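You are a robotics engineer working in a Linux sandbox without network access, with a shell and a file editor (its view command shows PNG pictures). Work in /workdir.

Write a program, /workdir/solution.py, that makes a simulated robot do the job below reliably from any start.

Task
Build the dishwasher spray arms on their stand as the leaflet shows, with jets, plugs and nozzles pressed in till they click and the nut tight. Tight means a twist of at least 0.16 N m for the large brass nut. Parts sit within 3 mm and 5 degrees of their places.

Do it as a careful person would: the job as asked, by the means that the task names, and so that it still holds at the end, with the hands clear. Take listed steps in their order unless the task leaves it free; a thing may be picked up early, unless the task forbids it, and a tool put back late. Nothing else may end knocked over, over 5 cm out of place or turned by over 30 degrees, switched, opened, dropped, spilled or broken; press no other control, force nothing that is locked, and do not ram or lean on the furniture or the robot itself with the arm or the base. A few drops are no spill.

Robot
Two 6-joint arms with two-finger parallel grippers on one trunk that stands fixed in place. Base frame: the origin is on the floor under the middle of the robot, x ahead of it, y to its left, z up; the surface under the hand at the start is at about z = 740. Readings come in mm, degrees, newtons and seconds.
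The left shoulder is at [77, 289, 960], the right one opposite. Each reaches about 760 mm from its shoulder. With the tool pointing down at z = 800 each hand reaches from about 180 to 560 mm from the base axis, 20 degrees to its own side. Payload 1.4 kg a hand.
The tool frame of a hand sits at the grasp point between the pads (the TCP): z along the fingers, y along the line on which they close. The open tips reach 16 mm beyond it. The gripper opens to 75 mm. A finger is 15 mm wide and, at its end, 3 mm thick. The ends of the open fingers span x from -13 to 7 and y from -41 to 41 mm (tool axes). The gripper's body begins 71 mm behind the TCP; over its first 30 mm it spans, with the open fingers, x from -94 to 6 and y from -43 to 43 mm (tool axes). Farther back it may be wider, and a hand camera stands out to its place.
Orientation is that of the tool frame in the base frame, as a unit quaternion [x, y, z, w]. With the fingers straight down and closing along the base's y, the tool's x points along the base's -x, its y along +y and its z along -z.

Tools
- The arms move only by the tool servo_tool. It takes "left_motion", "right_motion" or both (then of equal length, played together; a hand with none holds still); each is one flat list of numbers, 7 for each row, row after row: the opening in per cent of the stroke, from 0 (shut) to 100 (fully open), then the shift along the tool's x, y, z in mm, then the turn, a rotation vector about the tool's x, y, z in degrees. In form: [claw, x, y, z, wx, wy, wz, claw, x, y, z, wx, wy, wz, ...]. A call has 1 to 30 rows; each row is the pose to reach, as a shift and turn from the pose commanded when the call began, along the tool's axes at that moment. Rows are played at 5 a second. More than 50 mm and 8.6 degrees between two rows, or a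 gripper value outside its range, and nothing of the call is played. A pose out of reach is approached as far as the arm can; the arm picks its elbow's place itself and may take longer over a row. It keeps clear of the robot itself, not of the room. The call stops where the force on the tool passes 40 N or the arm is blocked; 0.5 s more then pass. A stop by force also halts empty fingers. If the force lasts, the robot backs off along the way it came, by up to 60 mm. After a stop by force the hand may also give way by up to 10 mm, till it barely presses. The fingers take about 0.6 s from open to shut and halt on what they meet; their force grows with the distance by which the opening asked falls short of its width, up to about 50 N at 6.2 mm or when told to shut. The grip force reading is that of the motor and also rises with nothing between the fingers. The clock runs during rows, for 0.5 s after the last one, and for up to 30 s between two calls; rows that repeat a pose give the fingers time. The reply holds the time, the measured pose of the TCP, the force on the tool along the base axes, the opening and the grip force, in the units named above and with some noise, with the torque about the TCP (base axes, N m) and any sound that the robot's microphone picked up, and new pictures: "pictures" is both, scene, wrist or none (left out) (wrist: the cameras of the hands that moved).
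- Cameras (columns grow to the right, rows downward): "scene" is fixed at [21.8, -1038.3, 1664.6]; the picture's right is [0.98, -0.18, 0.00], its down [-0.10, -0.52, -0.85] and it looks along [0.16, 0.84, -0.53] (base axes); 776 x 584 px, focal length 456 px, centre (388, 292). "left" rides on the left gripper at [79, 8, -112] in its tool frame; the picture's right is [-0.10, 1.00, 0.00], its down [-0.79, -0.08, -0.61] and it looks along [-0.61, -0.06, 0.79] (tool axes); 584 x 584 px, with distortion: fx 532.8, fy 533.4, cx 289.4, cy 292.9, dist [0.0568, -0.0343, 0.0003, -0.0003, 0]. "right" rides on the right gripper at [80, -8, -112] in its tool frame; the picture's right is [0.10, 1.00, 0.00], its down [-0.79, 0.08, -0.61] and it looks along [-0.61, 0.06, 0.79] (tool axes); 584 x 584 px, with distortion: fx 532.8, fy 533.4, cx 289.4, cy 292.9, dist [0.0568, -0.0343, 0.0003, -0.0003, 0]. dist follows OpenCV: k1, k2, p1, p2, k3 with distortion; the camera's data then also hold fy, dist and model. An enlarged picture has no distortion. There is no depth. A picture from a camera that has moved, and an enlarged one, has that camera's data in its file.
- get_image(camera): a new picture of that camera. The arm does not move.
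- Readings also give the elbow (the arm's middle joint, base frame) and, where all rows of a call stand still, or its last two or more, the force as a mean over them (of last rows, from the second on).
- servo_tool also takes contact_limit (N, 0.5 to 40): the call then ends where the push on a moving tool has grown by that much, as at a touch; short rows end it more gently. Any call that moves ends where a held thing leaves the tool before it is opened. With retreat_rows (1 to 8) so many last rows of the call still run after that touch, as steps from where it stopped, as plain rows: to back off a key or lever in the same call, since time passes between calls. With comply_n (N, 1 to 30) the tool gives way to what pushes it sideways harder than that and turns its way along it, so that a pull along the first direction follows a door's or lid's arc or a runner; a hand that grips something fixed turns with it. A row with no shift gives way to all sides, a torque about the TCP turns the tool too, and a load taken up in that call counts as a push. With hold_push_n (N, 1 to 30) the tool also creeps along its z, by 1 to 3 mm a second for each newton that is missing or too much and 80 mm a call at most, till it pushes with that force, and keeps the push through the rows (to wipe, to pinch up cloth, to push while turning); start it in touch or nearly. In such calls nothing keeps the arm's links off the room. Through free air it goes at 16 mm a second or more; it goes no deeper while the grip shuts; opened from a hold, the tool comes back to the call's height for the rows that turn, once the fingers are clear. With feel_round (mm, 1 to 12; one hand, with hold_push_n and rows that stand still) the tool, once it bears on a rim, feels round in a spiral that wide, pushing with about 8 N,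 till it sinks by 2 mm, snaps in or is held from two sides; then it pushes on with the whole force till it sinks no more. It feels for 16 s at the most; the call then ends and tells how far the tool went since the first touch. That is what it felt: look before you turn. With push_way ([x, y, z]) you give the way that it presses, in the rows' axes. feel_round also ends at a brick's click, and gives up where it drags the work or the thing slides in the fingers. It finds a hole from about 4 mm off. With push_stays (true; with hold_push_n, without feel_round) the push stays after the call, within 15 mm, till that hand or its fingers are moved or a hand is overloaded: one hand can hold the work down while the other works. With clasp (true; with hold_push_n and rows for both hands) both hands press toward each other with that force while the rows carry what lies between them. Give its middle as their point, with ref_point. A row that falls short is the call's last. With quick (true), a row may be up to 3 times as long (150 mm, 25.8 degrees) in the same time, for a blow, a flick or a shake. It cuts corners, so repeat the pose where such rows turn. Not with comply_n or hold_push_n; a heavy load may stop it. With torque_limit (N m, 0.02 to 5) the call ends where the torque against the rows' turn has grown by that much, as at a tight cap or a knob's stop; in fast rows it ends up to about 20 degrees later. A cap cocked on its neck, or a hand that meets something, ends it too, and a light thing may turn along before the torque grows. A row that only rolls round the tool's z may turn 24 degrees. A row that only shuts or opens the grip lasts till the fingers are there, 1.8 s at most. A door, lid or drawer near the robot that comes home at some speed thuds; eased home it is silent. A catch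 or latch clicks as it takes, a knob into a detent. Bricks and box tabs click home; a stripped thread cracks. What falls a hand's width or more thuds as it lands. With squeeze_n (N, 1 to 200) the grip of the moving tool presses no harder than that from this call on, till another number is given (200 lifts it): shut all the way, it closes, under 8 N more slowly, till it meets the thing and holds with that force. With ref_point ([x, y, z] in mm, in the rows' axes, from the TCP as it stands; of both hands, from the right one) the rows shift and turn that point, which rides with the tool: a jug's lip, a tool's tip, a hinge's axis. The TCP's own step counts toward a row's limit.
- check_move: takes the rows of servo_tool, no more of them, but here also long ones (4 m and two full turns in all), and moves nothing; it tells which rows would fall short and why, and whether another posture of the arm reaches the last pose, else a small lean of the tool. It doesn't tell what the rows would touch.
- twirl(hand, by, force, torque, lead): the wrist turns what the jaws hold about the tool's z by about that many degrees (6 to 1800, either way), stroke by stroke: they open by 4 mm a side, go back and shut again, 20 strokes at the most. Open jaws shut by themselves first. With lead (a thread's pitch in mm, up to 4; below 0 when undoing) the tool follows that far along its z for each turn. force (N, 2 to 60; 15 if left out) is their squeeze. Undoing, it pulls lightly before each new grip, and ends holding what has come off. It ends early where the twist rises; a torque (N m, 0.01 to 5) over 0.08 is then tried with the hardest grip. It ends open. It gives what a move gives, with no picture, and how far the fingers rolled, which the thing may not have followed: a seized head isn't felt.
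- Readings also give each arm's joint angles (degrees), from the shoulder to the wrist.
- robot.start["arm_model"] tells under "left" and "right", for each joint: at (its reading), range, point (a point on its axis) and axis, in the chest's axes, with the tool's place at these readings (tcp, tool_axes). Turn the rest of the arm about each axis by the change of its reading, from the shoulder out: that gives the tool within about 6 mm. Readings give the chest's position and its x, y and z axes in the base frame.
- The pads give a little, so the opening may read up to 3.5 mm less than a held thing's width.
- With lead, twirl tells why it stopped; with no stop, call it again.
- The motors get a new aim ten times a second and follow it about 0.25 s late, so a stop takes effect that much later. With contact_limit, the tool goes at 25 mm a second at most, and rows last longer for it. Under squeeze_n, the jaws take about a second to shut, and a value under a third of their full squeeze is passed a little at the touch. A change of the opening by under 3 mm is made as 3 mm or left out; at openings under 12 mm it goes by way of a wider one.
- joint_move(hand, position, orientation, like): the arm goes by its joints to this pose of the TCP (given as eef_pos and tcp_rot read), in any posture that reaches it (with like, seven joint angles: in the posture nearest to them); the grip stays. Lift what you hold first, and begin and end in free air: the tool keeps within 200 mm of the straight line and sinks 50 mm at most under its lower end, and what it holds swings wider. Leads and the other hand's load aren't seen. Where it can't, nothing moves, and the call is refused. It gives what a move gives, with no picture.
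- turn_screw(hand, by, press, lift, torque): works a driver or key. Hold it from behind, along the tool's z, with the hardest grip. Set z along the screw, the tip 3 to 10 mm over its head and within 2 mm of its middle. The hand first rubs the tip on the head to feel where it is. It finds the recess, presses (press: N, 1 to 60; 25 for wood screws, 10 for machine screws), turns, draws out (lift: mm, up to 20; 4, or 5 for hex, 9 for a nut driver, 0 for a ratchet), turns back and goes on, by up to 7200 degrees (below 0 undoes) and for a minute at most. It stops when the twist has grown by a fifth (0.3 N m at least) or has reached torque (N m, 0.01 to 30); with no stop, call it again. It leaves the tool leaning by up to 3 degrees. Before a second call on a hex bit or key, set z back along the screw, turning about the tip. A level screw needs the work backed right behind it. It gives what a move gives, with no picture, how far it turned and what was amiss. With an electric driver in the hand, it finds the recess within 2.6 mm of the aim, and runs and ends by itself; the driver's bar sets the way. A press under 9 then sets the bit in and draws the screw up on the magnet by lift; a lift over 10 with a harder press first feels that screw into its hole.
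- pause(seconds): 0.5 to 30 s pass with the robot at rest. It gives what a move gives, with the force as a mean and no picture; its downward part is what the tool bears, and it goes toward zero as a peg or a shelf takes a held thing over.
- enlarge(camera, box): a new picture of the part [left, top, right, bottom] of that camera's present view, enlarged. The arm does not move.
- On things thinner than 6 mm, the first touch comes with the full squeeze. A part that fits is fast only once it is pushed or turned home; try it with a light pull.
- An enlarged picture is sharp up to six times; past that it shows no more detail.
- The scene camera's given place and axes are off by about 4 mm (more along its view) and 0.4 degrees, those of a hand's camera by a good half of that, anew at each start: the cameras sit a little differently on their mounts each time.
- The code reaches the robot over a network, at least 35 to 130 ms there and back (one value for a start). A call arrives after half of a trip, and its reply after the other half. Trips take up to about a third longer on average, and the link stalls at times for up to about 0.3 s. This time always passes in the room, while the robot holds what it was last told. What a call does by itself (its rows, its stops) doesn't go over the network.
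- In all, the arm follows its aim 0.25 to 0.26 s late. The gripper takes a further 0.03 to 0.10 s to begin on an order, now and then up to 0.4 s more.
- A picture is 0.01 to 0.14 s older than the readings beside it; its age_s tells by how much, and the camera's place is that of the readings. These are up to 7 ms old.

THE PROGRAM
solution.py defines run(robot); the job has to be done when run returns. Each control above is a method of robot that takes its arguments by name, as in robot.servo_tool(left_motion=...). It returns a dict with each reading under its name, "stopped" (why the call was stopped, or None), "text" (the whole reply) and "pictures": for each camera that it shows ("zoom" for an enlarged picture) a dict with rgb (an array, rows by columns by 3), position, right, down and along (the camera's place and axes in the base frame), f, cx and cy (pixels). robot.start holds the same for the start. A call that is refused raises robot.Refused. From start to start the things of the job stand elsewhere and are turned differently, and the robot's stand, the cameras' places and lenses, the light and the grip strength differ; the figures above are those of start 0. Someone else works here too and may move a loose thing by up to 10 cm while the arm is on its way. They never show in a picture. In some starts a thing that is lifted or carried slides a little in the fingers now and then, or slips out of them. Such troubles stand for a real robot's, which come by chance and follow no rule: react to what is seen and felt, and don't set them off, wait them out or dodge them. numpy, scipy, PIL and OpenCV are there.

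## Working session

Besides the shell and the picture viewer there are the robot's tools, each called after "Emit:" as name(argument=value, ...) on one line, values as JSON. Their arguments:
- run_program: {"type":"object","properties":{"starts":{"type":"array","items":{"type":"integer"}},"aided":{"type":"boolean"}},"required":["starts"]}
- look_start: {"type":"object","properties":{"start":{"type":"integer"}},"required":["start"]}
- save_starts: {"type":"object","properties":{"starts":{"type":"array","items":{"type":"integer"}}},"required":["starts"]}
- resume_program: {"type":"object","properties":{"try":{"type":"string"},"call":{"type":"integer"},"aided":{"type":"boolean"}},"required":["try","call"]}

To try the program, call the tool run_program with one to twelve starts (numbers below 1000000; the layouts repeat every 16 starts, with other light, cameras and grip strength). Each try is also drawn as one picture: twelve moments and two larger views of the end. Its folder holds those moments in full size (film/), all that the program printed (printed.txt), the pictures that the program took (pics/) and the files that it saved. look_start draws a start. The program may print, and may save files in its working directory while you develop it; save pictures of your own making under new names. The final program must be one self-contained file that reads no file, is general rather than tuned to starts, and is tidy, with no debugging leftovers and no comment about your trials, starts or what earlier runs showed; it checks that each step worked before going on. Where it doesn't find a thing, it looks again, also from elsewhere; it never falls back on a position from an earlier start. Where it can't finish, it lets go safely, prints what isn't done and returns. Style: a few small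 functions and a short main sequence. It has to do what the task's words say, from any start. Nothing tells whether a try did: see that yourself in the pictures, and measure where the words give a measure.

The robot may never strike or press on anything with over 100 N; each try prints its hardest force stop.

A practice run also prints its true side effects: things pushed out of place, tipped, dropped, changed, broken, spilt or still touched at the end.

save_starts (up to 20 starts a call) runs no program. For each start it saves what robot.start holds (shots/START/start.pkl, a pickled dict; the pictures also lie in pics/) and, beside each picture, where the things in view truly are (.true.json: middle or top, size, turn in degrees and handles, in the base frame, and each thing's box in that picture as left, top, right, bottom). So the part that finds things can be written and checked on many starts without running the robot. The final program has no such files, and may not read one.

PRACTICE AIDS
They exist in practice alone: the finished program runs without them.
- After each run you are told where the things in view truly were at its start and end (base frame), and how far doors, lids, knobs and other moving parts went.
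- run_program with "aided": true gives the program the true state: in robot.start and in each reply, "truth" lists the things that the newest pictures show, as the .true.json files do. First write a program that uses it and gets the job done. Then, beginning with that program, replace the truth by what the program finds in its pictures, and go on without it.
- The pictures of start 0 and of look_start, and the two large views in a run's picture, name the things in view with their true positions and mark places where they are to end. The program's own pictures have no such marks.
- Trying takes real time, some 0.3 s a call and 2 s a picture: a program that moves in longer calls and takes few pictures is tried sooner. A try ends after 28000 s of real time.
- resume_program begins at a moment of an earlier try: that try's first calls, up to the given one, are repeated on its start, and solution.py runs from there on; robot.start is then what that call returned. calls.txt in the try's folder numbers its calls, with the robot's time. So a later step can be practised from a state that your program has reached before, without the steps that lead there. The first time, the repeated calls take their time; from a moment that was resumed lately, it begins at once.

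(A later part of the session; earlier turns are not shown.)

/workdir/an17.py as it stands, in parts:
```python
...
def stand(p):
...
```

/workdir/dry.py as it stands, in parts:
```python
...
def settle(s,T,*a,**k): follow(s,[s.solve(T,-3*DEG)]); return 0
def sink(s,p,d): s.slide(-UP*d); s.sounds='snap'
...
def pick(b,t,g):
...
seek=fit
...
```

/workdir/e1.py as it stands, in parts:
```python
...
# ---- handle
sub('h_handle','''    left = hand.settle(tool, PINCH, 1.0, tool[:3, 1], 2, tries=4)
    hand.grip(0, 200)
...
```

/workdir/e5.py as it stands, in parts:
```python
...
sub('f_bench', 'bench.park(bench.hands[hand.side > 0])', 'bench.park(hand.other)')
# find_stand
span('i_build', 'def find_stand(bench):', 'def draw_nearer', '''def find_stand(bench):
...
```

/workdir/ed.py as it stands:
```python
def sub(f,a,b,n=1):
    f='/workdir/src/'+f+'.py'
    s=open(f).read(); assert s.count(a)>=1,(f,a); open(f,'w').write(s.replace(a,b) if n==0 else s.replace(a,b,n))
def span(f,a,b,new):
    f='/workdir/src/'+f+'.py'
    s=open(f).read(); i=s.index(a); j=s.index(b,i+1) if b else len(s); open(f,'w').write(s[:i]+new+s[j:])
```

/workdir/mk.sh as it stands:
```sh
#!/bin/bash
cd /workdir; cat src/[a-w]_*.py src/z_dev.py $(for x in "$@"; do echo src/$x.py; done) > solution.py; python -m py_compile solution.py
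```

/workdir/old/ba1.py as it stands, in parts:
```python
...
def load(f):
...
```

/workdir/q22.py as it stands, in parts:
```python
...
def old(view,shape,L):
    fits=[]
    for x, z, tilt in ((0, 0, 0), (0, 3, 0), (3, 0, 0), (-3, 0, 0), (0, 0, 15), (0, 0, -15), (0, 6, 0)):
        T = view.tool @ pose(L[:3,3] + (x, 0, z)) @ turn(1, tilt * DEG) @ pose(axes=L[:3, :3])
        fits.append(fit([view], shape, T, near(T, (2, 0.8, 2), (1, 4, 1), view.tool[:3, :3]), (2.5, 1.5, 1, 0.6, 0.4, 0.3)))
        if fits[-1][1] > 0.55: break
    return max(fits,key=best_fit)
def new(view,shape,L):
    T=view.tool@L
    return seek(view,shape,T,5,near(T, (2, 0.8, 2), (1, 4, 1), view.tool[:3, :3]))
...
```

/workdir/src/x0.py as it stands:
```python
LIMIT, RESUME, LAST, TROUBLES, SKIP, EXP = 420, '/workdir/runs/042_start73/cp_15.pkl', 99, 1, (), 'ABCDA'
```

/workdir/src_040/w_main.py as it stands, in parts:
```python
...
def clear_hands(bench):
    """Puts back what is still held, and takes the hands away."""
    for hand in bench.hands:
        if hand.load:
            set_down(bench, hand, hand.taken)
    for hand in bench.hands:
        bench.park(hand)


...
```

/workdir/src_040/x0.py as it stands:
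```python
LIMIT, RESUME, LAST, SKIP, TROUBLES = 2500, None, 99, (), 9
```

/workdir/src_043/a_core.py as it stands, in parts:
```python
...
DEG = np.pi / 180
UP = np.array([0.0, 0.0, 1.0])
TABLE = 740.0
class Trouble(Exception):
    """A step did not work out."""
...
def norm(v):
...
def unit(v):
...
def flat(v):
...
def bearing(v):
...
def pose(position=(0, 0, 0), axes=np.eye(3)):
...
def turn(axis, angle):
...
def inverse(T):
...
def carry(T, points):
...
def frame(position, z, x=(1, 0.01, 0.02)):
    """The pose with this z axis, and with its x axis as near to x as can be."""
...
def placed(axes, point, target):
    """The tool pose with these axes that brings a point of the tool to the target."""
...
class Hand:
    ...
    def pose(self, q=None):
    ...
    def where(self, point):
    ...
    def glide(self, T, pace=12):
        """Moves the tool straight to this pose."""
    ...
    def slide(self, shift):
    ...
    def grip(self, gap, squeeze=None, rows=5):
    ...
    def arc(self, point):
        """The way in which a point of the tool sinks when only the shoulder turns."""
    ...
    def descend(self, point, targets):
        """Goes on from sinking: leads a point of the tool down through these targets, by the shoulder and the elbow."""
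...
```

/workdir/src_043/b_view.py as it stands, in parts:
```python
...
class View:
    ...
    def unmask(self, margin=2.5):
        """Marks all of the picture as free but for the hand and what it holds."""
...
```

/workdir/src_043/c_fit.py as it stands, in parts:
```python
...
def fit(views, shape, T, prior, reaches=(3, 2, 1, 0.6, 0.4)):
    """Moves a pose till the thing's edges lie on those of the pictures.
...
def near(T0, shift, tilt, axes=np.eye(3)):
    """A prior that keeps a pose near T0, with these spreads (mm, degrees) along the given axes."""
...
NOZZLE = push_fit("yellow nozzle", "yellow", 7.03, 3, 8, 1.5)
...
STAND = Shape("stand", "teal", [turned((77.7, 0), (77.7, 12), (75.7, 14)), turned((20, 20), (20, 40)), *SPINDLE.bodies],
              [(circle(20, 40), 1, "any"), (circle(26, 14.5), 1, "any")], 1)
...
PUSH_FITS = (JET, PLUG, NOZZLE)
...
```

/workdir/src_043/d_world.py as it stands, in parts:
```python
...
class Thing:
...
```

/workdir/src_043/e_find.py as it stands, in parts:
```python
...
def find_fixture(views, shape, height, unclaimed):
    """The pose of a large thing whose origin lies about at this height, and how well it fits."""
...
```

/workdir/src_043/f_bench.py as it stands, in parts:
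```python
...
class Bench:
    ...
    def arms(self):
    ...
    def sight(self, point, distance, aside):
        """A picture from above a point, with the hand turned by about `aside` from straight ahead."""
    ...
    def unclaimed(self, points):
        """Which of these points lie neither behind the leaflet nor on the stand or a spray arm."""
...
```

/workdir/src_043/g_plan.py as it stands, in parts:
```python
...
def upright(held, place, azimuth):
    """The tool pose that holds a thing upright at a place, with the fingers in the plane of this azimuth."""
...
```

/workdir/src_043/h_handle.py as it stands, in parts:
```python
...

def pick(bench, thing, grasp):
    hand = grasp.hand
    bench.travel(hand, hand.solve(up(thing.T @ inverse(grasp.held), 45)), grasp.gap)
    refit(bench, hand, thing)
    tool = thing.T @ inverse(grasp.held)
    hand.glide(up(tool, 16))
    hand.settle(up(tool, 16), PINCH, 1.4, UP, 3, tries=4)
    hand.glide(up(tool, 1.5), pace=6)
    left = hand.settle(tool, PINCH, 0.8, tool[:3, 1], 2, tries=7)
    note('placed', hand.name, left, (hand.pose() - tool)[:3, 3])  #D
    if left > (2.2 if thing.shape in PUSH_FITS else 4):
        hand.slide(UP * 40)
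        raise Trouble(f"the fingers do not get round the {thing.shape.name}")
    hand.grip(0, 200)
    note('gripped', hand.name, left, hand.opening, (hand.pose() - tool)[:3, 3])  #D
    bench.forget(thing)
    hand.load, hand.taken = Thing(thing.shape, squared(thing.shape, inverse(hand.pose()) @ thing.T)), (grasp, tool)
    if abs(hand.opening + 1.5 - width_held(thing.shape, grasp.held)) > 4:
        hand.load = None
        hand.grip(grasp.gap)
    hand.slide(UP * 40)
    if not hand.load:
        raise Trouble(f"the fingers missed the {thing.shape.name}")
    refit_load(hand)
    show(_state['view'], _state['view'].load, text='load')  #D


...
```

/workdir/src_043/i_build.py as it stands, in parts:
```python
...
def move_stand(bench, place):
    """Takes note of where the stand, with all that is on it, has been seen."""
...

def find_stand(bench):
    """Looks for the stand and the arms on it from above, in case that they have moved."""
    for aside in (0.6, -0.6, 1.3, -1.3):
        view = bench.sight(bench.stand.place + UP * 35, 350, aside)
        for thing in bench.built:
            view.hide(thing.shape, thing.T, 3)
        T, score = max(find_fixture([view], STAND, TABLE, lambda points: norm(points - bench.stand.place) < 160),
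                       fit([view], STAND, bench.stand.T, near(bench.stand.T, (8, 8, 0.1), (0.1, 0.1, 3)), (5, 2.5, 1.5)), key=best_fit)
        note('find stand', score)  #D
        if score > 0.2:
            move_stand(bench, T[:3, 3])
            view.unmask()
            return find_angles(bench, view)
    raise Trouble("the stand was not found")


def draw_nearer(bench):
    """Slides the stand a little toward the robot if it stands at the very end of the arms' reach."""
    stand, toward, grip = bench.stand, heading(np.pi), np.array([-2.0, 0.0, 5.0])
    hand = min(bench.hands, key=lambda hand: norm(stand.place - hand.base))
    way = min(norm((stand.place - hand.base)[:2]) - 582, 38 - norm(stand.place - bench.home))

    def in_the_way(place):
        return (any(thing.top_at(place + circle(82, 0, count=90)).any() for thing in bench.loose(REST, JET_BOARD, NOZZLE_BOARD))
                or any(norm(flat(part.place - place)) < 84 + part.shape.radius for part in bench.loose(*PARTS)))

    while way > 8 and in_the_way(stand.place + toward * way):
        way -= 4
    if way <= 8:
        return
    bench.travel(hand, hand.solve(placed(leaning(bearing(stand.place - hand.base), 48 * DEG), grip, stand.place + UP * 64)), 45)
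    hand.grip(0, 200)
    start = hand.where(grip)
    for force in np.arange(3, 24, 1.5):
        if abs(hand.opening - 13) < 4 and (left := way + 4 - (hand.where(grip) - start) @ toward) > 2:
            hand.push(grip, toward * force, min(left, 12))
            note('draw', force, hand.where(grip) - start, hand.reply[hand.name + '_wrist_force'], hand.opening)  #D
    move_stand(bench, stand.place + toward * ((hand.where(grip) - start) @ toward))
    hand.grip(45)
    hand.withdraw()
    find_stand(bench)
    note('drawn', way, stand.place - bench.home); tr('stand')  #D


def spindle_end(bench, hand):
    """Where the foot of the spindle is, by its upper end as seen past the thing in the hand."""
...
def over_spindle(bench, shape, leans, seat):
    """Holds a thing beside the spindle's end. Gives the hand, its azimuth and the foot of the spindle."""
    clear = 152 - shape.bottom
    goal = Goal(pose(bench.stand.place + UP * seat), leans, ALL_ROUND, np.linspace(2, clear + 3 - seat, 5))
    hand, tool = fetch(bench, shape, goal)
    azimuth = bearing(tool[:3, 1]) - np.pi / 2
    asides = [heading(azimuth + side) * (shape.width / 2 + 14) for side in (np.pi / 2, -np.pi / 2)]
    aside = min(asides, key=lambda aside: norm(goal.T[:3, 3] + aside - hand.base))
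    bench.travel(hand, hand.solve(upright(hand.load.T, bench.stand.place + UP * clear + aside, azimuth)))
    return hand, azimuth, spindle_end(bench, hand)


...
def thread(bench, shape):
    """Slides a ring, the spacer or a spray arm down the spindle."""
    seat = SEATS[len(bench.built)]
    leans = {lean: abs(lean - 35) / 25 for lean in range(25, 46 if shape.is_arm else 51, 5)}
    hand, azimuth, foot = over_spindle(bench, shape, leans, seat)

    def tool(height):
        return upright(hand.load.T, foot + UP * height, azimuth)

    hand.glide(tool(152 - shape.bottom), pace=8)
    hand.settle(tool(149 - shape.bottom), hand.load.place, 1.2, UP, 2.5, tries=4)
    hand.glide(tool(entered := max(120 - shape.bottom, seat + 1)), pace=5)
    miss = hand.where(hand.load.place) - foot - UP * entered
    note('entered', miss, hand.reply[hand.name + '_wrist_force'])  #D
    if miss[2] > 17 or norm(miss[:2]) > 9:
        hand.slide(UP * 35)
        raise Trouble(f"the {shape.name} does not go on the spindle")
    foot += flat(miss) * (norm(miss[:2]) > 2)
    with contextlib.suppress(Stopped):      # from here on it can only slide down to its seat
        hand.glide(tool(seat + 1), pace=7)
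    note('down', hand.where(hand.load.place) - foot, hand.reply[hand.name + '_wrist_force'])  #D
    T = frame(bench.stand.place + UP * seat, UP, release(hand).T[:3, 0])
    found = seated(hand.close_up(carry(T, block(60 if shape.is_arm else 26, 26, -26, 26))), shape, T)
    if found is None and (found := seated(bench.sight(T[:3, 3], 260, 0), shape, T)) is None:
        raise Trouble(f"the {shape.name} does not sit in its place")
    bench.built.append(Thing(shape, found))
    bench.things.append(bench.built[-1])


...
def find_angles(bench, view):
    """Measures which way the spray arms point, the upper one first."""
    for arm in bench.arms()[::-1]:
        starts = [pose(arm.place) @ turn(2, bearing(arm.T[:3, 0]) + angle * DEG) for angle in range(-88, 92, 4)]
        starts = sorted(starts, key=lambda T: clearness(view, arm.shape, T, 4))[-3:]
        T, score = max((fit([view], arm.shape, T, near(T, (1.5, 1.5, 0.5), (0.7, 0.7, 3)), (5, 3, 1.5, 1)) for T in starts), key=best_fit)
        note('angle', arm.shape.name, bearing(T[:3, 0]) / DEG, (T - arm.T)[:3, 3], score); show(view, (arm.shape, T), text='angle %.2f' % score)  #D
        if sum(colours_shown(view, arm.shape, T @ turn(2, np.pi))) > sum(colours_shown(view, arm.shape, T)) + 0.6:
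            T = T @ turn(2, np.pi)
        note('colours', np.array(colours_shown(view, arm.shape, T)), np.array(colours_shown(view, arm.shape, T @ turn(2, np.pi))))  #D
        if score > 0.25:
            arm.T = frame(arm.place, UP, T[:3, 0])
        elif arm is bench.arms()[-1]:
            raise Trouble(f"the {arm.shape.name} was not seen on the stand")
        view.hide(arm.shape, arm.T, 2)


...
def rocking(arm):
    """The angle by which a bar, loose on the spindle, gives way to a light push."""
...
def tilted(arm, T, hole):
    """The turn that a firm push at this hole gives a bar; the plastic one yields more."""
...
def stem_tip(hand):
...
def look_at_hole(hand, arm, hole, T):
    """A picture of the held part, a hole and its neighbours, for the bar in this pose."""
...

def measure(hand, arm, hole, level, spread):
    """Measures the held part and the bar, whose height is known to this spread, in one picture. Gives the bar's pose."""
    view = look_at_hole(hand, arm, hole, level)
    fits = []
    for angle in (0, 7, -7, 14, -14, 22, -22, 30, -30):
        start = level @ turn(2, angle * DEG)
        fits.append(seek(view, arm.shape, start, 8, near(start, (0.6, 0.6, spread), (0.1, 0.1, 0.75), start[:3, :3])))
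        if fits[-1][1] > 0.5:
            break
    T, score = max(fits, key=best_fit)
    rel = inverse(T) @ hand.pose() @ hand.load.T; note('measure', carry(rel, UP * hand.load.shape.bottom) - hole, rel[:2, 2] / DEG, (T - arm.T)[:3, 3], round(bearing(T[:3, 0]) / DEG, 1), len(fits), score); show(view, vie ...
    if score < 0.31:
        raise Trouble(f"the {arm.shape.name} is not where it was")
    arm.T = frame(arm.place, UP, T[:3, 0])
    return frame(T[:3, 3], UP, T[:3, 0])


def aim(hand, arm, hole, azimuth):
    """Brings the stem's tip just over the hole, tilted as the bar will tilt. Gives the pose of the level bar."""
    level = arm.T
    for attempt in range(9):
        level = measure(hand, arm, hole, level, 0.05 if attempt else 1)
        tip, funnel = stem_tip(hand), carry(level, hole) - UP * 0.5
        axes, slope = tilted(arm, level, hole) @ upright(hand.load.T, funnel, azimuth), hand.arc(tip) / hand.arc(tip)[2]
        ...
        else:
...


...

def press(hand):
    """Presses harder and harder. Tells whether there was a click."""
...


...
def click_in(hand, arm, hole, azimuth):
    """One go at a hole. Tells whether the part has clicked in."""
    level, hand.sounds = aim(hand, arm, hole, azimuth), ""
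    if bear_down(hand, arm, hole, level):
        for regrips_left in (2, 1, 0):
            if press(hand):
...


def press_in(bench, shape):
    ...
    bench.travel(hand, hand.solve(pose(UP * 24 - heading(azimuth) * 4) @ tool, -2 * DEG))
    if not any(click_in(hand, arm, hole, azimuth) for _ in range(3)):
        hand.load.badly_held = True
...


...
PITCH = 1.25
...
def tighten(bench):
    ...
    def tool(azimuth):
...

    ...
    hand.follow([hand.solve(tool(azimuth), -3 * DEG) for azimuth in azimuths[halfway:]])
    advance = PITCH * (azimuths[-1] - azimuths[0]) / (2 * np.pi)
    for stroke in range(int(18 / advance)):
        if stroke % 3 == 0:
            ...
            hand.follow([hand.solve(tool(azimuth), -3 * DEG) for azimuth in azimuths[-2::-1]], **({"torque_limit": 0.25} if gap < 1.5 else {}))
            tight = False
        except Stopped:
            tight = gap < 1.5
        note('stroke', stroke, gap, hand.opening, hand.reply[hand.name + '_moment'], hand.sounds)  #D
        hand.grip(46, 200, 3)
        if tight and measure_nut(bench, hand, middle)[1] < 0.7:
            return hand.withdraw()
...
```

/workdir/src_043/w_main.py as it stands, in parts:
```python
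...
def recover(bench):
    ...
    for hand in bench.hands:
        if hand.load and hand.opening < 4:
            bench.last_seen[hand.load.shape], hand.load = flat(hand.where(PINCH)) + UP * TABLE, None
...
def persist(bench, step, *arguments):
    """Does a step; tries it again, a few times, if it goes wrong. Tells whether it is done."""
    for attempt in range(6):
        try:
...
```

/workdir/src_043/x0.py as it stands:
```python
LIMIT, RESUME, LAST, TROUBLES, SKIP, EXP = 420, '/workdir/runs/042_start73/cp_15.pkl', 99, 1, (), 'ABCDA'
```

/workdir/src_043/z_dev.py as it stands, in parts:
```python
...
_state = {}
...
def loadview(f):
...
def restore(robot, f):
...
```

```bash
cd /workdir; cat dl.py; cat > q32.py <<'E'
exec(open('/workdir/dl.py').read())
import re
def note(*a): pass
def show(*a,**k): pass
class FakeRobot: pass
for d in sorted(glob.glob('runs/042_start*')):
    calls=[int(m.group(1)) for l in open(d+'/notes.txt') if (m:=re.match(r'\[(\d+) .*find stand',l))]
    cps=[]
    for f in sorted(glob.glob(d+'/cp_*.pkl')):
        B,_=restore(FakeRobot(),f); cps.append((_state['base'],B))
    seen=set()
    for f in sorted(glob.glob(d+'/views/*.png')):
        p=pickle.load(open(f[:-4]+'.pkl','rb'))
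        if p['call'] not in calls or p['call'] in seen: continue
        seen.add(p['call'])
        if len(seen)>3: break
        B=[b for c,b in cps if c<=p['call']][-1]; out=[]
        v=loadview(f); v.hand=[h for h in B.hands if h.name==p['name']][0]
        free=v.free.copy()
        for hide in (1,0):
            for off in ((0,0,0),(-40,45,0)):
                v.free=free.copy(); S=pose(off)@B.stand.T
                if hide:
                    for t in B.built: v.hide(t.shape,pose(off)@t.T,3)
                kept=fit([v],STAND,S,near(S,(8,8,.1),(.1,.1,3)),(5,2.5,1.5))
                moved=find_fixture([v],STAND,TABLE,lambda q:B.unclaimed(q)&(norm(q-S[:3,3])<160))
                out.append('k%.2f m%.2f(%3.0f)'%(kept[1],moved[1],-1 if moved[0] is None else norm(moved[0][:3,3]-B.stand.place)))
        print(d[-2:],p['call'],len(B.built),' | '.join(out))
E
timeout 500 python q32.py
```

```text
import sys,glob
for _f in [x[13:-3] for x in sorted(glob.glob('/workdir/src/?_*.py'))]:
    try: exec(compile(open('/workdir/src/%s.py'%_f).read(),'/workdir/src/%s.py'%_f,'exec'))
    except FileNotFoundError: pass
class FakeRobot: pass
def fakehands(n=0):
    r=FakeRobot(); r.start=pickle.load(open('/workdir/shots/%d/start.pkl'%(n%16),'rb'))
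    return {k:Hand(r,k) for k in('left','right')}
def loadrun(d):
    H=fakehands(int(d.split('start')[1].strip('/')))
    V=[loadview(f) for f in sorted(glob.glob(d+'/views/*.png'))]
    for v in V: v.hand=H[v.name]
    try:
        for h,(o,m) in zip(H.values(),pickle.load(open(d+'/cal.pkl','rb'))): h.offsets,h.mount=o,m
    except FileNotFoundError: pass
    return H,V
def tile(ims,c,s,out='v/m.png'):
    ims=[cv2.resize(i,(s,s),interpolation=cv2.INTER_AREA) for i in ims]
    while len(ims)%c: ims.append(ims[0]*0)
    cv2.imwrite(out,np.vstack([np.hstack(ims[i:i+c]) for i in range(0,len(ims),c)])[...,::-1])
def gn(f,v,it=8,sc=2):
    for i in range(it):
        r=f(v); J=np.array([(f(v+1e-4*e)-r)/1e-4 for e in np.eye(len(v))]).T
        w=1/np.sqrt(1+(r/(sc if i>2 else 30))**2)
        v=v-np.linalg.lstsq(J*w[:,None],r*w,rcond=None)[0]
    return v
def grav(h,q):
    C=links(h.base,q); pts=[(C[2][:3,3]*.5+C[1][:3,3]*.5,1.2,2),(C[2][:3,3]*.5+C[3][:3,3]*.5,1.0,3),(C[4][:3,3],.45,4),((C[6]@[-44,0,-130,1])[:3],.4,5),((C[6]@[-30,0,-90,1])[:3],.7,6)]
    return np.array([sum(np.cross((p-C[j][:3,3])/1000,[0,0,-9.81*m])@C[j][:3,JOINT_AXES[j]] for p,m,n in pts if j<n) for j in range(6)])
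SH={'jet':JET,'plug':PLUG,'nozzle':NOZZLE,'spacer':SPACER,'ring':RING,'nut':NUT}
def shapeof(t):
    if 'board' in t['name']: return None
    for k in SH:
        if t['name'].endswith(k): return SH[k]
def loadcal(d):
    H,V=loadrun(d); hs,reads,pl,spots=pickle.load(open(d+'/cal2.pkl','rb'))
    for h,(o,m,b) in zip(H.values(),hs): h.offsets,h.mount,h.base=o,m,b
    for v,r in zip(V,reads): v.read=r; v.locate()
    return H,V,pickle.load(open(d+'/things.pkl','rb'))
def tagof(v): return v.tag if isinstance(v.tag,str) else v.tag['name']
def grid(im,xs,ys,step=10):
    im=im.copy()
    for i,x in enumerate(xs):
        if abs(x%step)<1e-6: cv2.line(im,(i,0),(i,8),(255,0,0),1); cv2.putText(im,'%d'%x,(i-8,20),0,.35,(255,0,0),1)
    for i,y in enumerate(ys):
        if abs(y%step)<1e-6: cv2.line(im,(0,i),(8,i),(255,0,0),1); cv2.putText(im,'%d'%y,(10,i+4),0,.35,(255,0,0),1)
    return im
def near0(T0,ps,rs):
    return lambda T: np.r_[(T[:3,3]-T0[:3,3])/ps, rotvec(T@inverse(T0))/(np.array(rs)*DEG)]
def views(run,*ns):
    d=sorted(glob.glob('/workdir/runs/%s*'%run))[0]
    return [loadview(d+'/views/%03d.png'%n) for n in ns]
def rectify(v,T,ext,res=30):
    "image on the plane through the thing's axis that faces the camera"
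    z=T[:3,2]; s=unit(np.cross(z,T[:3,3]-v.eye)); xs=(np.arange(-ext*res,ext*res)/res).round(4)
    return grid(sample(v.rgb,v.pixels(T[:3,3]+xs[None,:,None]*s+xs[:,None,None]*z),cv2.INTER_CUBIC),xs,xs,2)
def calib(data, make, p0, rounds=4, tilt=3):
    "joint fit of shape parameters and poses; data = [(view, T)]"
    p=np.array(p0,float); Ts=[T for v,T in data]
    for r in range(rounds):
        sh=make(p); H=np.eye(len(p))*2.0; g=np.zeros(len(p)); sc=[]
        for i,(v,_) in enumerate(data):
            T,s=fit([v],sh,Ts[i],near(Ts[i],(3,3,3),(tilt,)*3),(2,1,.6,.4,.3) if r==0 else (.5,.3)); Ts[i]=T; sc.append(s)
            P,N,K=edge_points(v,sh,T); px=v.pixels(carry(T,P)); scale=v.scale(T[:3,3])
            shift,clear=find_edges(v,px,N,K,sh.colour,max(.3*scale,2),1); use=clear>.15
            P,N,px,shift,w=P[use],N[use],px[use],shift[use],np.sqrt(clear[use]/(1+(shift[use]/.8)**2))
            def allp(s): return np.vstack(s.bodies+[x[0] for x in s.rims])
            A=allp(sh); idx=np.argmin(((P[:,None]-A[None])**2).sum(2),1)
            Jp=np.array([np.sum((v.pixels(carry(T,P+(allp(make(p+e*1e-2))-A)[idx]))-px)*N,1)/1e-2 for e in np.eye(len(p))]).T*w[:,None]
            Jt=np.array([np.sum((v.pixels(carry(T@twist(e*1e-4),P))-px)*N,1)/1e-4 for e in np.eye(6)]).T*w[:,None]
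            Q=np.linalg.inv(Jt.T@Jt+np.diag([1e-4]*3+[(1/(tilt*DEG))**2]*3)); B=Jp.T@Jt
            H+=Jp.T@Jp-B@Q@B.T; g+=Jp.T@(shift*w)-B@Q@Jt.T@(shift*w)
        p=p+np.linalg.solve(H,g)
    print(p.round(3),'+-',np.sqrt(np.diag(np.linalg.inv(H))).round(3),np.round(sc,2)); return p,Ts
def loadsweep(s):
    d='/workdir/runs/034_start%d'%s
    r=FakeRobot(); b=restore(r,d+'/cp_swept.pkl'); V=[loadview(f) for f in sorted(glob.glob(d+'/views/*.png'))]
    for v in V: v.hand=b.hands[v.name=='right']
    return b,V,pickle.load(open(d+'/things.pkl','rb'))
SW=[17,18,19,20,21,22,23,24,26,27,28]
def tagged(d,name):
    out=[]
    for f in sorted(glob.glob(d+'/views/*.pkl')):
        t=pickle.load(open(f,'rb'))
        if not isinstance(t['tag'],str) and any(n==name for n,_ in t['tag']): out.append((f,t))
    return out
Shape.is_arm=False; Shape.inserts=()
69 231 2 k0.47 m0.46(  1) | k0.09 m0.40(  2) | k0.42 m0.42(  2) | k0.10 m0.42(  2)
69 235 2 k0.50 m0.49(  1) | k0.09 m0.43(  1) | k0.42 m0.42(  1) | k0.11 m0.42(  1)
69 253 2 k0.50 m0.49(  1) | k0.09 m0.43(  2) | k0.42 m0.42(  2) | k0.09 m0.42(  2)
71 429 4 k0.47 m0.47(  2) | k0.07 m0.33(  2) | k0.29 m0.30(  2) | k0.06 m0.30(  2)
71 584 4 k0.30 m0.31(  3) | k0.08 m0.26(  1) | k0.27 m0.24(  1) | k0.13 m0.24(  1)
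72 235 2 k0.50 m0.51(  3) | k0.14 m0.31(  3) | k0.36 m0.36(  3) | k0.13 m0.36(  3)
72 358 4 k0.39 m0.40(  1) | k0.13 m0.30(  0) | k0.27 m0.27(  0) | k0.12 m0.27(  0)
73 341 4 k0.46 m0.44(  1) | k0.03 m0.29(  1) | k0.28 m0.28(  1) | k0.14 m0.28(  1)
73 453 4 k0.40 m0.40(  5) | k0.14 m0.30(  5) | k0.28 m0.29(  4) | k0.16 m0.29(  4)
74 134 2 k0.52 m0.53(  2) | k0.10 m0.50(  2) | k0.42 m0.41(  2) | k0.07 m0.41(  2)
74 148 2 k0.53 m0.52(  1) | k0.12 m0.48(  2) | k0.40 m0.40(  1) | k0.08 m0.40(  1)
74 162 2 k0.50 m0.50(  2) | k0.07 m0.48(  2) | k0.39 m0.39(  3) | k0.07 m0.39(  3)
75 349 4 k0.62 m0.59(  1) | k0.06 m0.41(  1) | k0.33 m0.32(  1) | k0.13 m0.32(  1)
75 443 4 k0.60 m0.57(  0) | k0.05 m0.36(  0) | k0.35 m0.34(  0) | k0.09 m0.34(  0)
75 531 4 k0.52 m0.50(  0) | k0.06 m0.36(  0) | k0.32 m0.33(  0) | k0.10 m0.33(  0)
77 270 3 k0.16 m0.27(  4) | k0.08 m0.23(  3) | k0.13 m0.22(  3) | k0.13 m0.22(  3)
77 367 4 k0.14 m0.12(  3) | k0.00 m0.18(  1) | k0.16 m0.15(  0) | k0.11 m0.15(  0)
77 375 4 k0.26 m0.00( -1) | k0.00 m0.17(148) | k0.44 m0.16(153) | k0.00 m0.13(167)
78 238 2 k0.55 m0.28( 12) | k0.13 m0.18( 11) | k0.42 m0.22( 11) | k0.09 m0.22( 11)
79 219 2 k0.50 m0.43(  2) | k0.00 m0.34(  1) | k0.38 m0.38(  2) | k0.10 m0.38(  2)
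79 376 4 k0.46 m0.43(  3) | k0.00 m0.26(  2) | k0.28 m0.27(  3) | k0.12 m0.27(  3)
79 468 4 k0.47 m0.43(  2) | k0.00 m0.22(  1) | k0.24 m0.23(  2) | k0.11 m0.23(  2)
```

```bash
cd /workdir; python - <<'E'
s=open('e5.py').read()
i=s.index("# find_stand")
open('e5.py','w').write(s[:i])
E
cat >> e5.py <<'E'
span('i_build', 'def find_stand(bench):', 'def draw_nearer', '''def find_stand(bench):
    """Looks for the stand and the arms on it from above, in case that they have moved."""
    before = bench.stand.T
    for aside in (0.6, -0.6, 1.3, -1.3, 0):
        view = bench.sight(before[:3, 3] + UP * 35, 350, aside)
        for thing in bench.built:
            view.hide(thing.shape, thing.T, 3)
        T, score = max(find_fixture([view], STAND, TABLE, lambda points: bench.unclaimed(points) & (norm(points - before[:3, 3]) < 160)),
                       fit([view], STAND, before, near(before, (8, 8, 0.1), (0.1, 0.1, 3)), (5, 2.5, 1.5)), key=best_fit)
        note('find stand', score, (T - before)[:3, 3])  #D
        if score > (0.12 if bench.arms() else 0.22):
            move_stand(bench, T[:3, 3])
            view.unmask()
            with contextlib.suppress(Trouble):
                return find_angles(bench, view)
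            move_stand(bench, before[:3, 3])
    raise Trouble("the stand was not found")


''')
sub('i_build', '''        if score > 0.25:
            arm.T = frame''', '''        if score > 0.37:
            arm.T = frame''')
# threading
sub('i_build', '''    return hand, azimuth, spindle_end(bench, hand)
''', '''    foot = spindle_end(bench, hand)
    if (short := foot[2] + clear - hand.where(hand.load.place)[2]) > 1:
        hand.slide(UP * (short + 3))
    return hand, azimuth, foot
''')
span('i_build', '''    hand.glide(tool(152 - shape.bottom), pace=8)''', '''    note('down',''', '''    hand.glide(tool(152 - shape.bottom), pace=8)
    hover, entered = 149 - shape.bottom, max(106 - shape.bottom, seat + 1)
    for _ in range(4):
        hand.settle(tool(hover), hand.load.place, 0.9, UP, 2.5, tries=4)
        hand.glide(tool(entered), pace=5)
        miss = hand.where(hand.load.place) - foot - UP * entered
        note('entered', miss, hand.reply[hand.name + '_wrist_force'])  #D
        if entered + miss[2] + shape.bottom > 138 or norm(miss[:2]) > 9:
            hand.slide(UP * 35)
            raise Trouble(f"the {shape.name} does not go on the spindle")
        if miss[2] < 9:
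            break
        hand.glide(tool(hover := 134 - shape.bottom), pace=5)       # it has jammed: lift it free, and set it straight
    foot += flat(miss) * (norm(miss[:2]) > 2)
    with contextlib.suppress(Stopped):      # from here on it can only slide down to its seat
        hand.glide(tool(seat + 1), pace=7)
''')
# pressing
sub('i_build', '''        if fits[-1][1] > 0.5:
            break
    T, score = max(fits, key=best_fit)
    rel =''', '''        if fits[-1][1] > 0.55:
            break
    T, score = max(fits, key=best_fit)
    rel =''')
sub('i_build', '''    if score < 0.31:
        raise Trouble(f"the {arm.shape.name} is not where''', '''    if not well_seen(arm, score):
        raise Trouble(f"the {arm.shape.name} is not where''')
sub('i_build', '''def measure(hand, arm, hole, level, spread):''', '''def well_seen(arm, score):
    """Whether a fit is to be trusted; bare steel has fainter edges than coloured plastic."""
    return score > (0.52 if arm.shape.colour else 0.33)


def measure(hand, arm, hole, level, spread):''')
span('i_build', 'def aim(hand, arm, hole, azimuth):', 'def press(hand):', '''def aim(hand, arm, spot, azimuth):
    """Brings the stem's tip just over a spot on the bar, tilted as the bar will tilt. Gives the pose of the level bar."""
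    level = arm.T
    for attempt in range(9):
        level = measure(hand, arm, spot, level, 0.05 if attempt else 1)
        tip, funnel = stem_tip(hand), carry(level, spot) - UP * 0.5
        axes, slope = tilted(arm, level, spot) @ upright(hand.load.T, funnel, azimuth), hand.arc(tip) / hand.arc(tip)[2]
        off = hand.where(tip) - funnel
        landing = norm((off - slope * off[2])[:2])
        note('landing', landing, off[2])  #D
        if landing < 0.45 + 0.05 * attempt and off[2] < 7.5:
            return level
        if off[2] > 10.5:
            hand.glide(placed(axes, tip, funnel + slope * 6.5))
            hand.settle(placed(axes, tip, funnel + slope * 6), tip, 0.7, unit(slope), 1.2, 0.8 * DEG, tries=3)
        else:
            hand.settle(placed(axes, tip, funnel + slope * 4.5), tip, 0.3, unit(slope), 1.2, 1.2 * DEG, tries=4)
    raise Trouble(f"the {hand.load.shape.name} cannot be brought over its hole")


def stem_miss(hand, arm, hole, level):
    """How far the stem's tip is from the hole's mouth while it bears on the bar; None if the picture does not tell."""
    def bearing_on(depth):
        reach = hand.where(stem_tip(hand)) - level[:3, 3]
        swung, spot = turn(2, bearing(reach * hole[0])), (np.sign(hole[0]) * norm(reach[:2]), 0, hole[2])
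        return placed(tilted(arm, swung, hole) @ swung, spot, level[:3, 3] + reach + UP * depth)

    view = look_at_hole(hand, arm, hole, bearing_on(0))
    T, score = max((seek(view, arm.shape, T, reach, near(T, (2.5, 3, 3), (3, 1.5, 2), T[:3, :3]))
                    for T, reach in ((bearing_on(0.7), 5), (bearing_on(7), 5), (bearing_on(0.7), 12))), key=best_fit)
    note('miss', carry(inverse(T), hand.where(stem_tip(hand))) - hole, (inverse(level) @ T)[:2, 2] / DEG, carry(inverse(level), carry(T, hole)) - hole, score); show(view, view.load, (arm.shape, T), text='miss %.2f' % score)  #D
    return hand.where(stem_tip(hand)) - carry(T, hole) if well_seen(arm, score) else None


def bear_down(hand, arm, spot, level):
    """Sets the stem's tip on a spot of the bar, and follows it down till the bar resists."""
    give, point = (abs(spot[0]) - 16) * rocking(arm), carry(level, spot)
    hand.sink(stem_tip(hand), (hand.where(stem_tip(hand)) - point)[2] + 2)
    way = -UP * give + unit(flat(level[:3, 3] - point)) * 0.05 * give
    hand.descend(stem_tip(hand), [point - UP * 1.5 + way * share for share in np.linspace(0, 1, int(give / 4) + 2)[1:]])
    note('descended', carry(inverse(level), hand.where(stem_tip(hand))) - spot, hand.reply[hand.name + '_wrist_force'])  #D


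def find_mouth(hand, arm, hole, level):
    """Slides the stem's tip over the bar into the hole's mouth. Tells whether it is there."""
    inward = unit(flat(level[:3, 3] - carry(level, hole)))
    for attempt in range(6):
        if (miss := stem_miss(hand, arm, hole, level)) is None:
            return not arm.shape.colour
        along, across = miss @ inward, np.cross(inward, miss)[2]
        if norm(miss[:2]) < 0.7 + 0.1 * attempt or miss[2] < -3 and norm(miss[:2]) < 2:
            return True
        if abs(across) > 4:
            break
        # the bar swings along with a sideways move, unless the tip slides along it at the same time
        shift = -flat(miss) + inward * 4.5 * (abs(across) > 1 and abs(along) < 2.5)
        hand.settle(pose(shift + UP * 0.1 * (shift @ inward)) @ hand.pose(), stem_tip(hand), 0.3, UP, 1, tries=4)
    return False


''')
sub('i_build', '''    level, hand.sounds = aim(hand, arm, hole, azimuth), ""
    if bear_down(hand, arm, hole, level):
''', '''    spot = hole - (np.sign(hole[0]) * 6.5, 0, 0) * np.array(hand.load.shape is NOZZLE)     # a touch at the mouth flicks the light bar away
    level, hand.sounds = aim(hand, arm, spot, azimuth), ""
    bear_down(hand, arm, spot, level)
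    if find_mouth(hand, arm, hole, level):
''')
sub('i_build', 'click_in(hand, arm, hole, azimuth) for _ in range(3)', 'click_in(hand, arm, hole, azimuth) for _ in range(4)')
# nut
sub('i_build', '''    advance = PITCH * (azimuths[-1] - azimuths[0]) / (2 * np.pi)
''', '''    advance, stops = PITCH * (azimuths[-1] - azimuths[0]) / (2 * np.pi), 0
''')
sub('i_build', '''            tight = False
        except Stopped:
            tight = gap < 1.5
''', '''            stops = 0
        except Stopped:
            stops += gap < 1.5
''')
sub('i_build', 'if tight and measure_nut', 'if stops >= 2 and measure_nut')
# picking, recovering
sub('h_handle', 'def pick(bench, thing, grasp):', 'def pick(bench, thing, grasp, within):')
sub('h_handle', 'if left > (2.2 if thing.shape in PUSH_FITS else 4):', 'if left > within:')
sub('h_handle', '            pick(bench, thing, grasp)', '            pick(bench, thing, grasp, 2.2 if shape in PUSH_FITS and tool is None else 4.5)')
sub('w_main', '''        if hand.load and hand.opening < 4:''', '''        if hand.load:
            with contextlib.suppress(Stopped):
                hand.grip(0)
        if hand.load and hand.opening < 4:''')
sub('w_main', 'for attempt in range(6):', 'for attempt in range(8):')
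E
python e5.py; grep -n "spot = hole" src/i_build.py; cat dry.py | head -60
```

```text
385:    spot = hole - (np.sign(hole[0]) * 6.5, 0, 0) * np.array(hand.load.shape is NOZZLE)     # a touch at the mouth flicks the light bar away
exec(open("/workdir/dl.py").read())
import traceback
OUT=[]; VERB=len(sys.argv)>2 and sys.argv[-1]=='v'
def note(*a):
    if VERB and a[0] not in('gripped','placed','descended','held','landing','push','stroke','entered','down','nut down'): print('  ',*[np.round(x,2) if isinstance(x,(float,np.floating)) else x for x in a],flush=True)
    if a[0] in ('TROUBLE',): OUT.append('!'+str(a[1]))
def show(*a,**k): pass
def keep(v,*a): return v
def count_trouble(): pass
def tr(*a): pass
def truth(*a): return []
N=collections.Counter()
class V:
    load=None
    def __init__(s,h): s.hand=h
    def hide(s,*a): pass
def play(s,aims,**k):
    N['calls']+=1; s.aim=aims[-1]; s.opening=s.gap if s.gap>0 else getattr(s,'w',13)
    if k: raise Stopped('torque')
def setq(s,q): s.read=q-s.offsets-s.bend(q-s.offsets,s.slack)
def follow(s,path,**k):
    if any(q is None for q in path): raise Trouble('cannot reach (follow) '+traceback.extract_stack()[-3].name)
    setq(s,path[-1]); play(s,[s.read],**k)
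def settle(s,T,*a,**k): follow(s,[s.solve(T,-3*DEG)]); return 0
def sink(s,p,d): s.slide(-UP*d); s.sounds='snap'
Hand.play=play; Hand.follow=follow; Hand.settle=settle; Hand.sink=sink; Hand.push=lambda s,p,f,t=0,**k:s.slide(unit(f)*t) if t else None
Hand.picture=Hand.close_up=lambda s,*a:V(s)
def refit(b,h,t): pass
_route=Room.route
def route(s,a,b,*k):
    try: return _route(s,a,b,*k)
    except Trouble: print('ROUTE',a/DEG,b/DEG,s.clearance(a),s.clearance(b)); raise
Room.route=route
def refit_load(h,v=None): _state['view']=V(h); return V(h)
_pick=pick
def pick(b,t,g):
    note('pick',t.place,g.hand.name,(t.T@inverse(g.held))[:3,2],[bearing(a.T[:3,0])/DEG for a in b.arms()]); g.hand.w=width_held(t.shape,g.held); N['pick']+=1; OUT.append(g.hand.name[0].upper()+'%.1f'%g.cost); _pick(b,t,g)
_rel=release
def release(h,*a): h.last=_rel(h,*a); return h.last
def identify(s,h,shapes,spot):
    T=h.last.T; ax=T[:3,2]; T=pose(T[:3,3]) if abs(ax[2])>.9 else frame(T[:3,3],flat(ax),UP); s.things.append(Thing(shapes[0],up(T,s.floor(T[None,:3,3])[0]-carry(T,shapes[0].cloud)[:,2].min()))); OUT.append('>'); N['stage']+=1
Bench.identify=identify
def search(s,shape):
    if not s.loose(shape): raise Trouble('none '+shape.name)
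    return s.loose(shape)
Bench.search=search
def spindle_end(b,h): return b.stand.place.copy()
def fit(views,shape,T,*a): return T,1
seek=fit
def find_angles(b,v): N['swing']+=1; OUT.append('~')
def find_stand(b): pass
def measure(h,arm,hole,level,sp): return level
def stem_miss(*a): return np.zeros(3)
Hand.descend=lambda s,p,t:s.slide(t[-1]-s.where(p))
def measure_nut(b,h,m): return m,m[2]-TABLE-135.5
rng=np.random.default_rng(0)
for d in sorted(sum([glob.glob('runs/%s'%x) for x in sys.argv[1].split(',')],[])):
    b=restore(FakeRobot(),glob.glob(d+'/cp_surveyed.pkl')[0]) if os.path.exists(d+'/cp_surveyed.pkl') else restore(FakeRobot(),d+'/cp_02.pkl')[0]
    b.stand=b.loose(STAND)[0]; b.home=b.stand.place.copy(); b.anchor()
    for t in b.loose(*PARTS):
```

```bash
cd /workdir; python - <<'E'
from ed import *
span('i_build', '    spot = hole - (np.sign', '    level, hand.sounds', '''    inboard = 6.5 if hand.load.shape is NOZZLE else 0      # a first touch at the mouth would flick the light bar away
    spot = hole - (np.sign(hole[0]) * inboard, 0, 0)
''')
E
sed -i 's/^def pick(b,t,g):/def pick(b,t,g,w):/; s/_pick(b,t,g)/_pick(b,t,g,w)/' dry.py; sed -n 60,80p dry.py; grep -n "def restore" -A6 src/z_dev.py
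```

```text
    for t in b.loose(*PARTS):
        t.badly_held=False
        if not b.unclaimed(t.place[None])[0]: b.things.remove(t)
    for t in b.things:
        if not hasattr(t.shape,'solids'): t.shape.solids=[solid(x) for x in t.shape.bodies]
    for t in b.loose(RING,NUT):
        if t.place[2]<742: b.things.remove(t)
    for t in pickle.load(open(d+'/things.pkl','rb')) if os.path.exists(d+'/things.pkl') else []:
        sh=shapeof(t)
        if sh and all(norm(p.place-t['centre'])>14 for p in b.loose(*PARTS)): b.things.append(Thing(sh,pose(t['centre'])@turn(2,t['yaw']*DEG)@turn(1,t['tilt']*DEG)@pose((0,0,-(sh.top+sh.bottom)/2))))
    if not hasattr(b,'trunk'):
        b.trunk=slab('trunk', pose((0, 0, TABLE)), 160, 470, 0, 165); b.things.append(b.trunk)
        for h in b.hands: h.shunned=[]
    N.clear(); t0=time.process_time(); line=[]
    for name,*step in STEPS[2:]:
        OUT.clear(); t1=time.process_time()
        if VERB: print(name,flush=True)
        try: step[0](b,*step[1:])
        except Trouble as e:
            line.append('%s %s FAIL %s'%(name,''.join(OUT),e))
            if VERB: traceback.print_exc()
72:def restore(robot, f):
73-    class U(pickle.Unpickler):
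74-        def persistent_load(s, k): return robot if k == 'robot' else globals()[k]
75-    job, _state['base'] = U(open(f, 'rb')).load()
76-    return job
77-def count_trouble():
78-    _state['troubles'] = _state.get('troubles', 0) + 1
```

```bash
cd /workdir; python - <<'E'
from ed import *
sub('z_dev', "    return job\n", """    bench = job[0] if isinstance(job, tuple) else job
    bench.hands[1].other, bench.hands[0].other = bench.hands
    for hand in bench.hands: hand.adrift = getattr(hand, 'adrift', False)
    return job
""")
E
timeout 200 python dry.py '042_start68,042_start72,042_start77' 2>&1 | cut -c1-600; cat > q33.py <<'E'
# new stem_miss on recorded experiment pictures
exec(open('/workdir/dl.py').read())
def note(*a): print(*[np.round(x,2) if isinstance(x,(float,np.floating)) else x for x in a])
def show(*a,**k): pass
d=glob.glob('runs/043*')[0]
B,_=restore(FakeRobot(),'runs/042_start73/cp_15.pkl'); arm=B.arms()[-1]
class H: pass
for f in sorted(glob.glob(d+'/views/*.png'))[::3]:
    v=loadview(f)
    if isinstance(v.tag,str) or len(v.tag)!=2 or v.tag[1][0]!='green rinse arm': continue
    v.hand=B.hands[v.name=='right']; h=H(); h.load=Thing(NOZZLE,inverse(v.tool)@v.tag[0][1]); h.where=lambda p:carry(v.tool,p)
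    v.hide(NOZZLE,v.tag[0][1],.6); T=v.tag[1][1]; tip=h.where(stem_tip(h))
    hole=min((x for x,_ in arm.shape.holes),key=lambda x:norm(carry(T,x)-tip))
    look_at_hole=lambda *a:v
    print(f[-7:-4],carry(inverse(T),tip)-hole,end=' -> '); t0=time.time(); stem_miss(h,arm,hole,frame(T[:3,3],UP,T[:3,0]))
E
timeout 200 python q33.py
```

```text
042_start68 {'pick': 10, 'calls': 154, 'swing': 4, 'stage': 3} 9s 
     | R1.1 | R0.1 | L0.9 | ~~L2.2 | L0.4>R0.8 | L0.4>L1.0 | ~~L0.3>L0.8 | jet 6  FAIL none blue jet
042_start72 {'calls': 514, 'pick': 26, 'swing': 13, 'stage': 8} 21s 
     | L1.5 | L0.4 | L0.8 | L1.3 | L3.9 | ~~L0.8>L1.0 | L1.3>L0.7 | L0.7>L1.2 | ~L0.5 | ~~L0.6 | R0.0>L0.5 | L0.3 | ~L1.3 | ~~R1.6 | R0.4>L1.7 | ~~R0.3>L1.2 | ~~ | R1.1>L1.2 | R0.3>L0.7 |  | ~
042_start77 {'pick': 22, 'calls': 331, 'swing': 6, 'stage': 5} 20s 
     | R1.7 | L0.1 | L0.5 | L0.9 | L1.1 | ~L0.6 | L1.0>L0.8 | L0.4>R1.0 | L0.1>R0.5 | ~L0.4 | R0.2 | L0.3 | R1.3 | ~R1.2 | R0.4>R1.5 | ~R0.3>R1.0 | ~~ | R1.3 | the nut  FAIL none brass nut
004 [ 1.19 -0.56  5.8 ] -> miss [ 2.36 -1.91 10.19] [-5.29  0.93] [-0.19  1.24 -4.87] 0.85Traceback (most recent call last):
  File "/workdir/q33.py", line 15, in <module>
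    print(f[-7:-4],carry(inverse(T),tip)-hole,end=' -> '); t0=time.time(); stem_miss(h,arm,hole,frame(T[:3,3],UP,T[:3,0]))
                                                                           ~~~~~~~~~^^^^^^^^^^^^^^^^^^^^^^^^^^^^^^^^^^^^^^
  File "/workdir/src/i_build.py", line 327, in stem_miss
    note('miss', carry(inverse(T), hand.where(stem_tip(hand))) - hole, (inverse(level) @ T)[:2, 2] / DEG, carry(inverse(level), carry(T, hole)) - hole, score); show(view, view.load, (arm.shape, T), text='miss %.2f' % score)  #D
                                                                                                                                                                           ^^^^^^^^^
AttributeError: 'View' object has no attribute 'load'
```

```bash
cd /workdir; sed -i 's/    v.hide(NOZZLE/    v.load=None; v.hide(NOZZLE/' q33.py; timeout 200 python q33.py | cut -c1-130; sed -n 95,161p src/b_view.py | head -0; grep -n "def seek" -A3 src/c_fit.py | head -1
```

```text
004 [ 1.19 -0.56  5.8 ] -> miss [ 2.36 -1.91 10.19] [-5.29  0.93] [-0.19  1.24 -4.87] 0.85
007 [ 0.11 -0.8   1.85] -> miss [ 0.51 -1.47  4.15] [-4.1   0.68] [-0.19  0.66 -5.18] 0.87
010 [-0.53  7.61  0.05] -> miss [-0.66  6.29  5.67] [-6.16  0.15] [ 0.55  1.32 -7.81] 0.78
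013 [0.01 7.18 0.14] -> miss [0.01 7.11 0.53] [-5.97 -0.85] [  0.21   0.02 -12.07] 0.91
016 [ 7.95 -0.56  4.65] -> miss [ 8.32 -1.08  6.5 ] [-2.5   0.27] [-0.08  0.58 -2.34] 0.91
019 [ 6.61 -0.46  0.97] -> miss [ 6.76 -0.78  2.06] [-2.74  0.33] [-0.12  0.37 -3.96] 0.91
022 [ 7.11 -0.51  0.23] -> miss [ 7.21 -0.81  1.25] [-4.98 -0.47] [ 0.    0.31 -8.88] 0.93
025 [ 8.58 -1.14  0.28] -> miss [ 8.69 -1.28  0.81] [-7.02 -1.17] [  0.25   0.11 -13.58] 0.93
028 [-0.3   0.05 13.45] -> miss [4.39 3.3  6.42] [-3.85 -7.74] [-4.27 -2.29  6.29] 0.69
031 [ 0.16 -6.5   1.26] -> miss [ 0.67 -6.79  2.17] [-3.72 -0.14] [-0.42  0.28 -5.21] 0.92
034 [ 8.83 -0.68  5.68] -> miss [ 9.16 -1.28  7.73] [-2.55  0.26] [ 0.02  0.67 -2.66] 0.91
037 [4.8  0.14 0.48] -> miss [4.88 0.01 0.94] [-7.18 -0.89] [  0.32   0.09 -14.23] 0.94
040 [ 0.19 -2.68 14.24] -> miss [0.54 0.96 7.03] [-4.02 -8.43] [ 0.12 -2.58  7.04] 0.77
043 [ 0.23 -0.1   1.82] -> miss [ 1.32 -0.97  4.99] [-4.76  0.44] [-0.69  0.88 -4.03] 0.82
046 [-0.09 -3.35  1.05] -> miss [ 0.55 -3.96  3.02] [-4.13  0.34] [-0.46  0.61 -4.82] 0.89
049 [ 0.97 -3.29  0.58] -> miss [ 1.06 -3.46  1.18] [-7.06 -1.2 ] [  0.3   0.1 -13.9] 0.93
153:def seek(view, shape, T, reach, prior):
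```

```bash
cd /workdir; python - <<'E'
from ed import *
sub('i_build', '''    return hand.where(stem_tip(hand)) - carry(T, hole) if well_seen(arm, score) else None
''', '''    miss, ray = hand.where(stem_tip(hand)) - carry(T, hole), hand.where(stem_tip(hand)) - view.eye
    afloat = np.clip(miss @ T[:3, 2] - 0.4, 0, 1.5)     # the tip bears on the bar, so this is an error in distance
    return miss - ray * afloat / (ray @ T[:3, 2]) if well_seen(arm, score) else None
''')
E
echo "LIMIT, RESUME, LAST, TROUBLES, SKIP = 4200, None, 99, 14, ()" > src/x0.py; ./mk.sh x0 x2; timeout 100 python q33.py | tail -2 | cut -c1-130; timeout 100 python dry.py '042_start72' | cut -c1-300
```

```text
046 [-0.09 -3.35  1.05] -> miss [ 0.55 -3.96  3.02] [-4.13  0.34] [-0.46  0.61 -4.82] 0.89
049 [ 0.97 -3.29  0.58] -> miss [ 1.06 -3.46  1.18] [-7.06 -1.2 ] [  0.3   0.1 -13.9] 0.93
042_start72 {'calls': 514, 'pick': 26, 'swing': 13, 'stage': 8} 22s 
     | L1.5 | L0.4 | L0.8 | L1.3 | L3.9 | ~~L0.8>L1.0 | L1.3>L0.7 | L0.7>L1.2 | ~L0.5 | ~~L0.6 | R0.0>L0.5 | L0.3 | ~L1.3 | ~~R1.6 | R0.4>L1.7 | ~~R0.3>L1.2 | ~~ | R1.1>L1.2 | R0.3>L0.7 |  | ~
```

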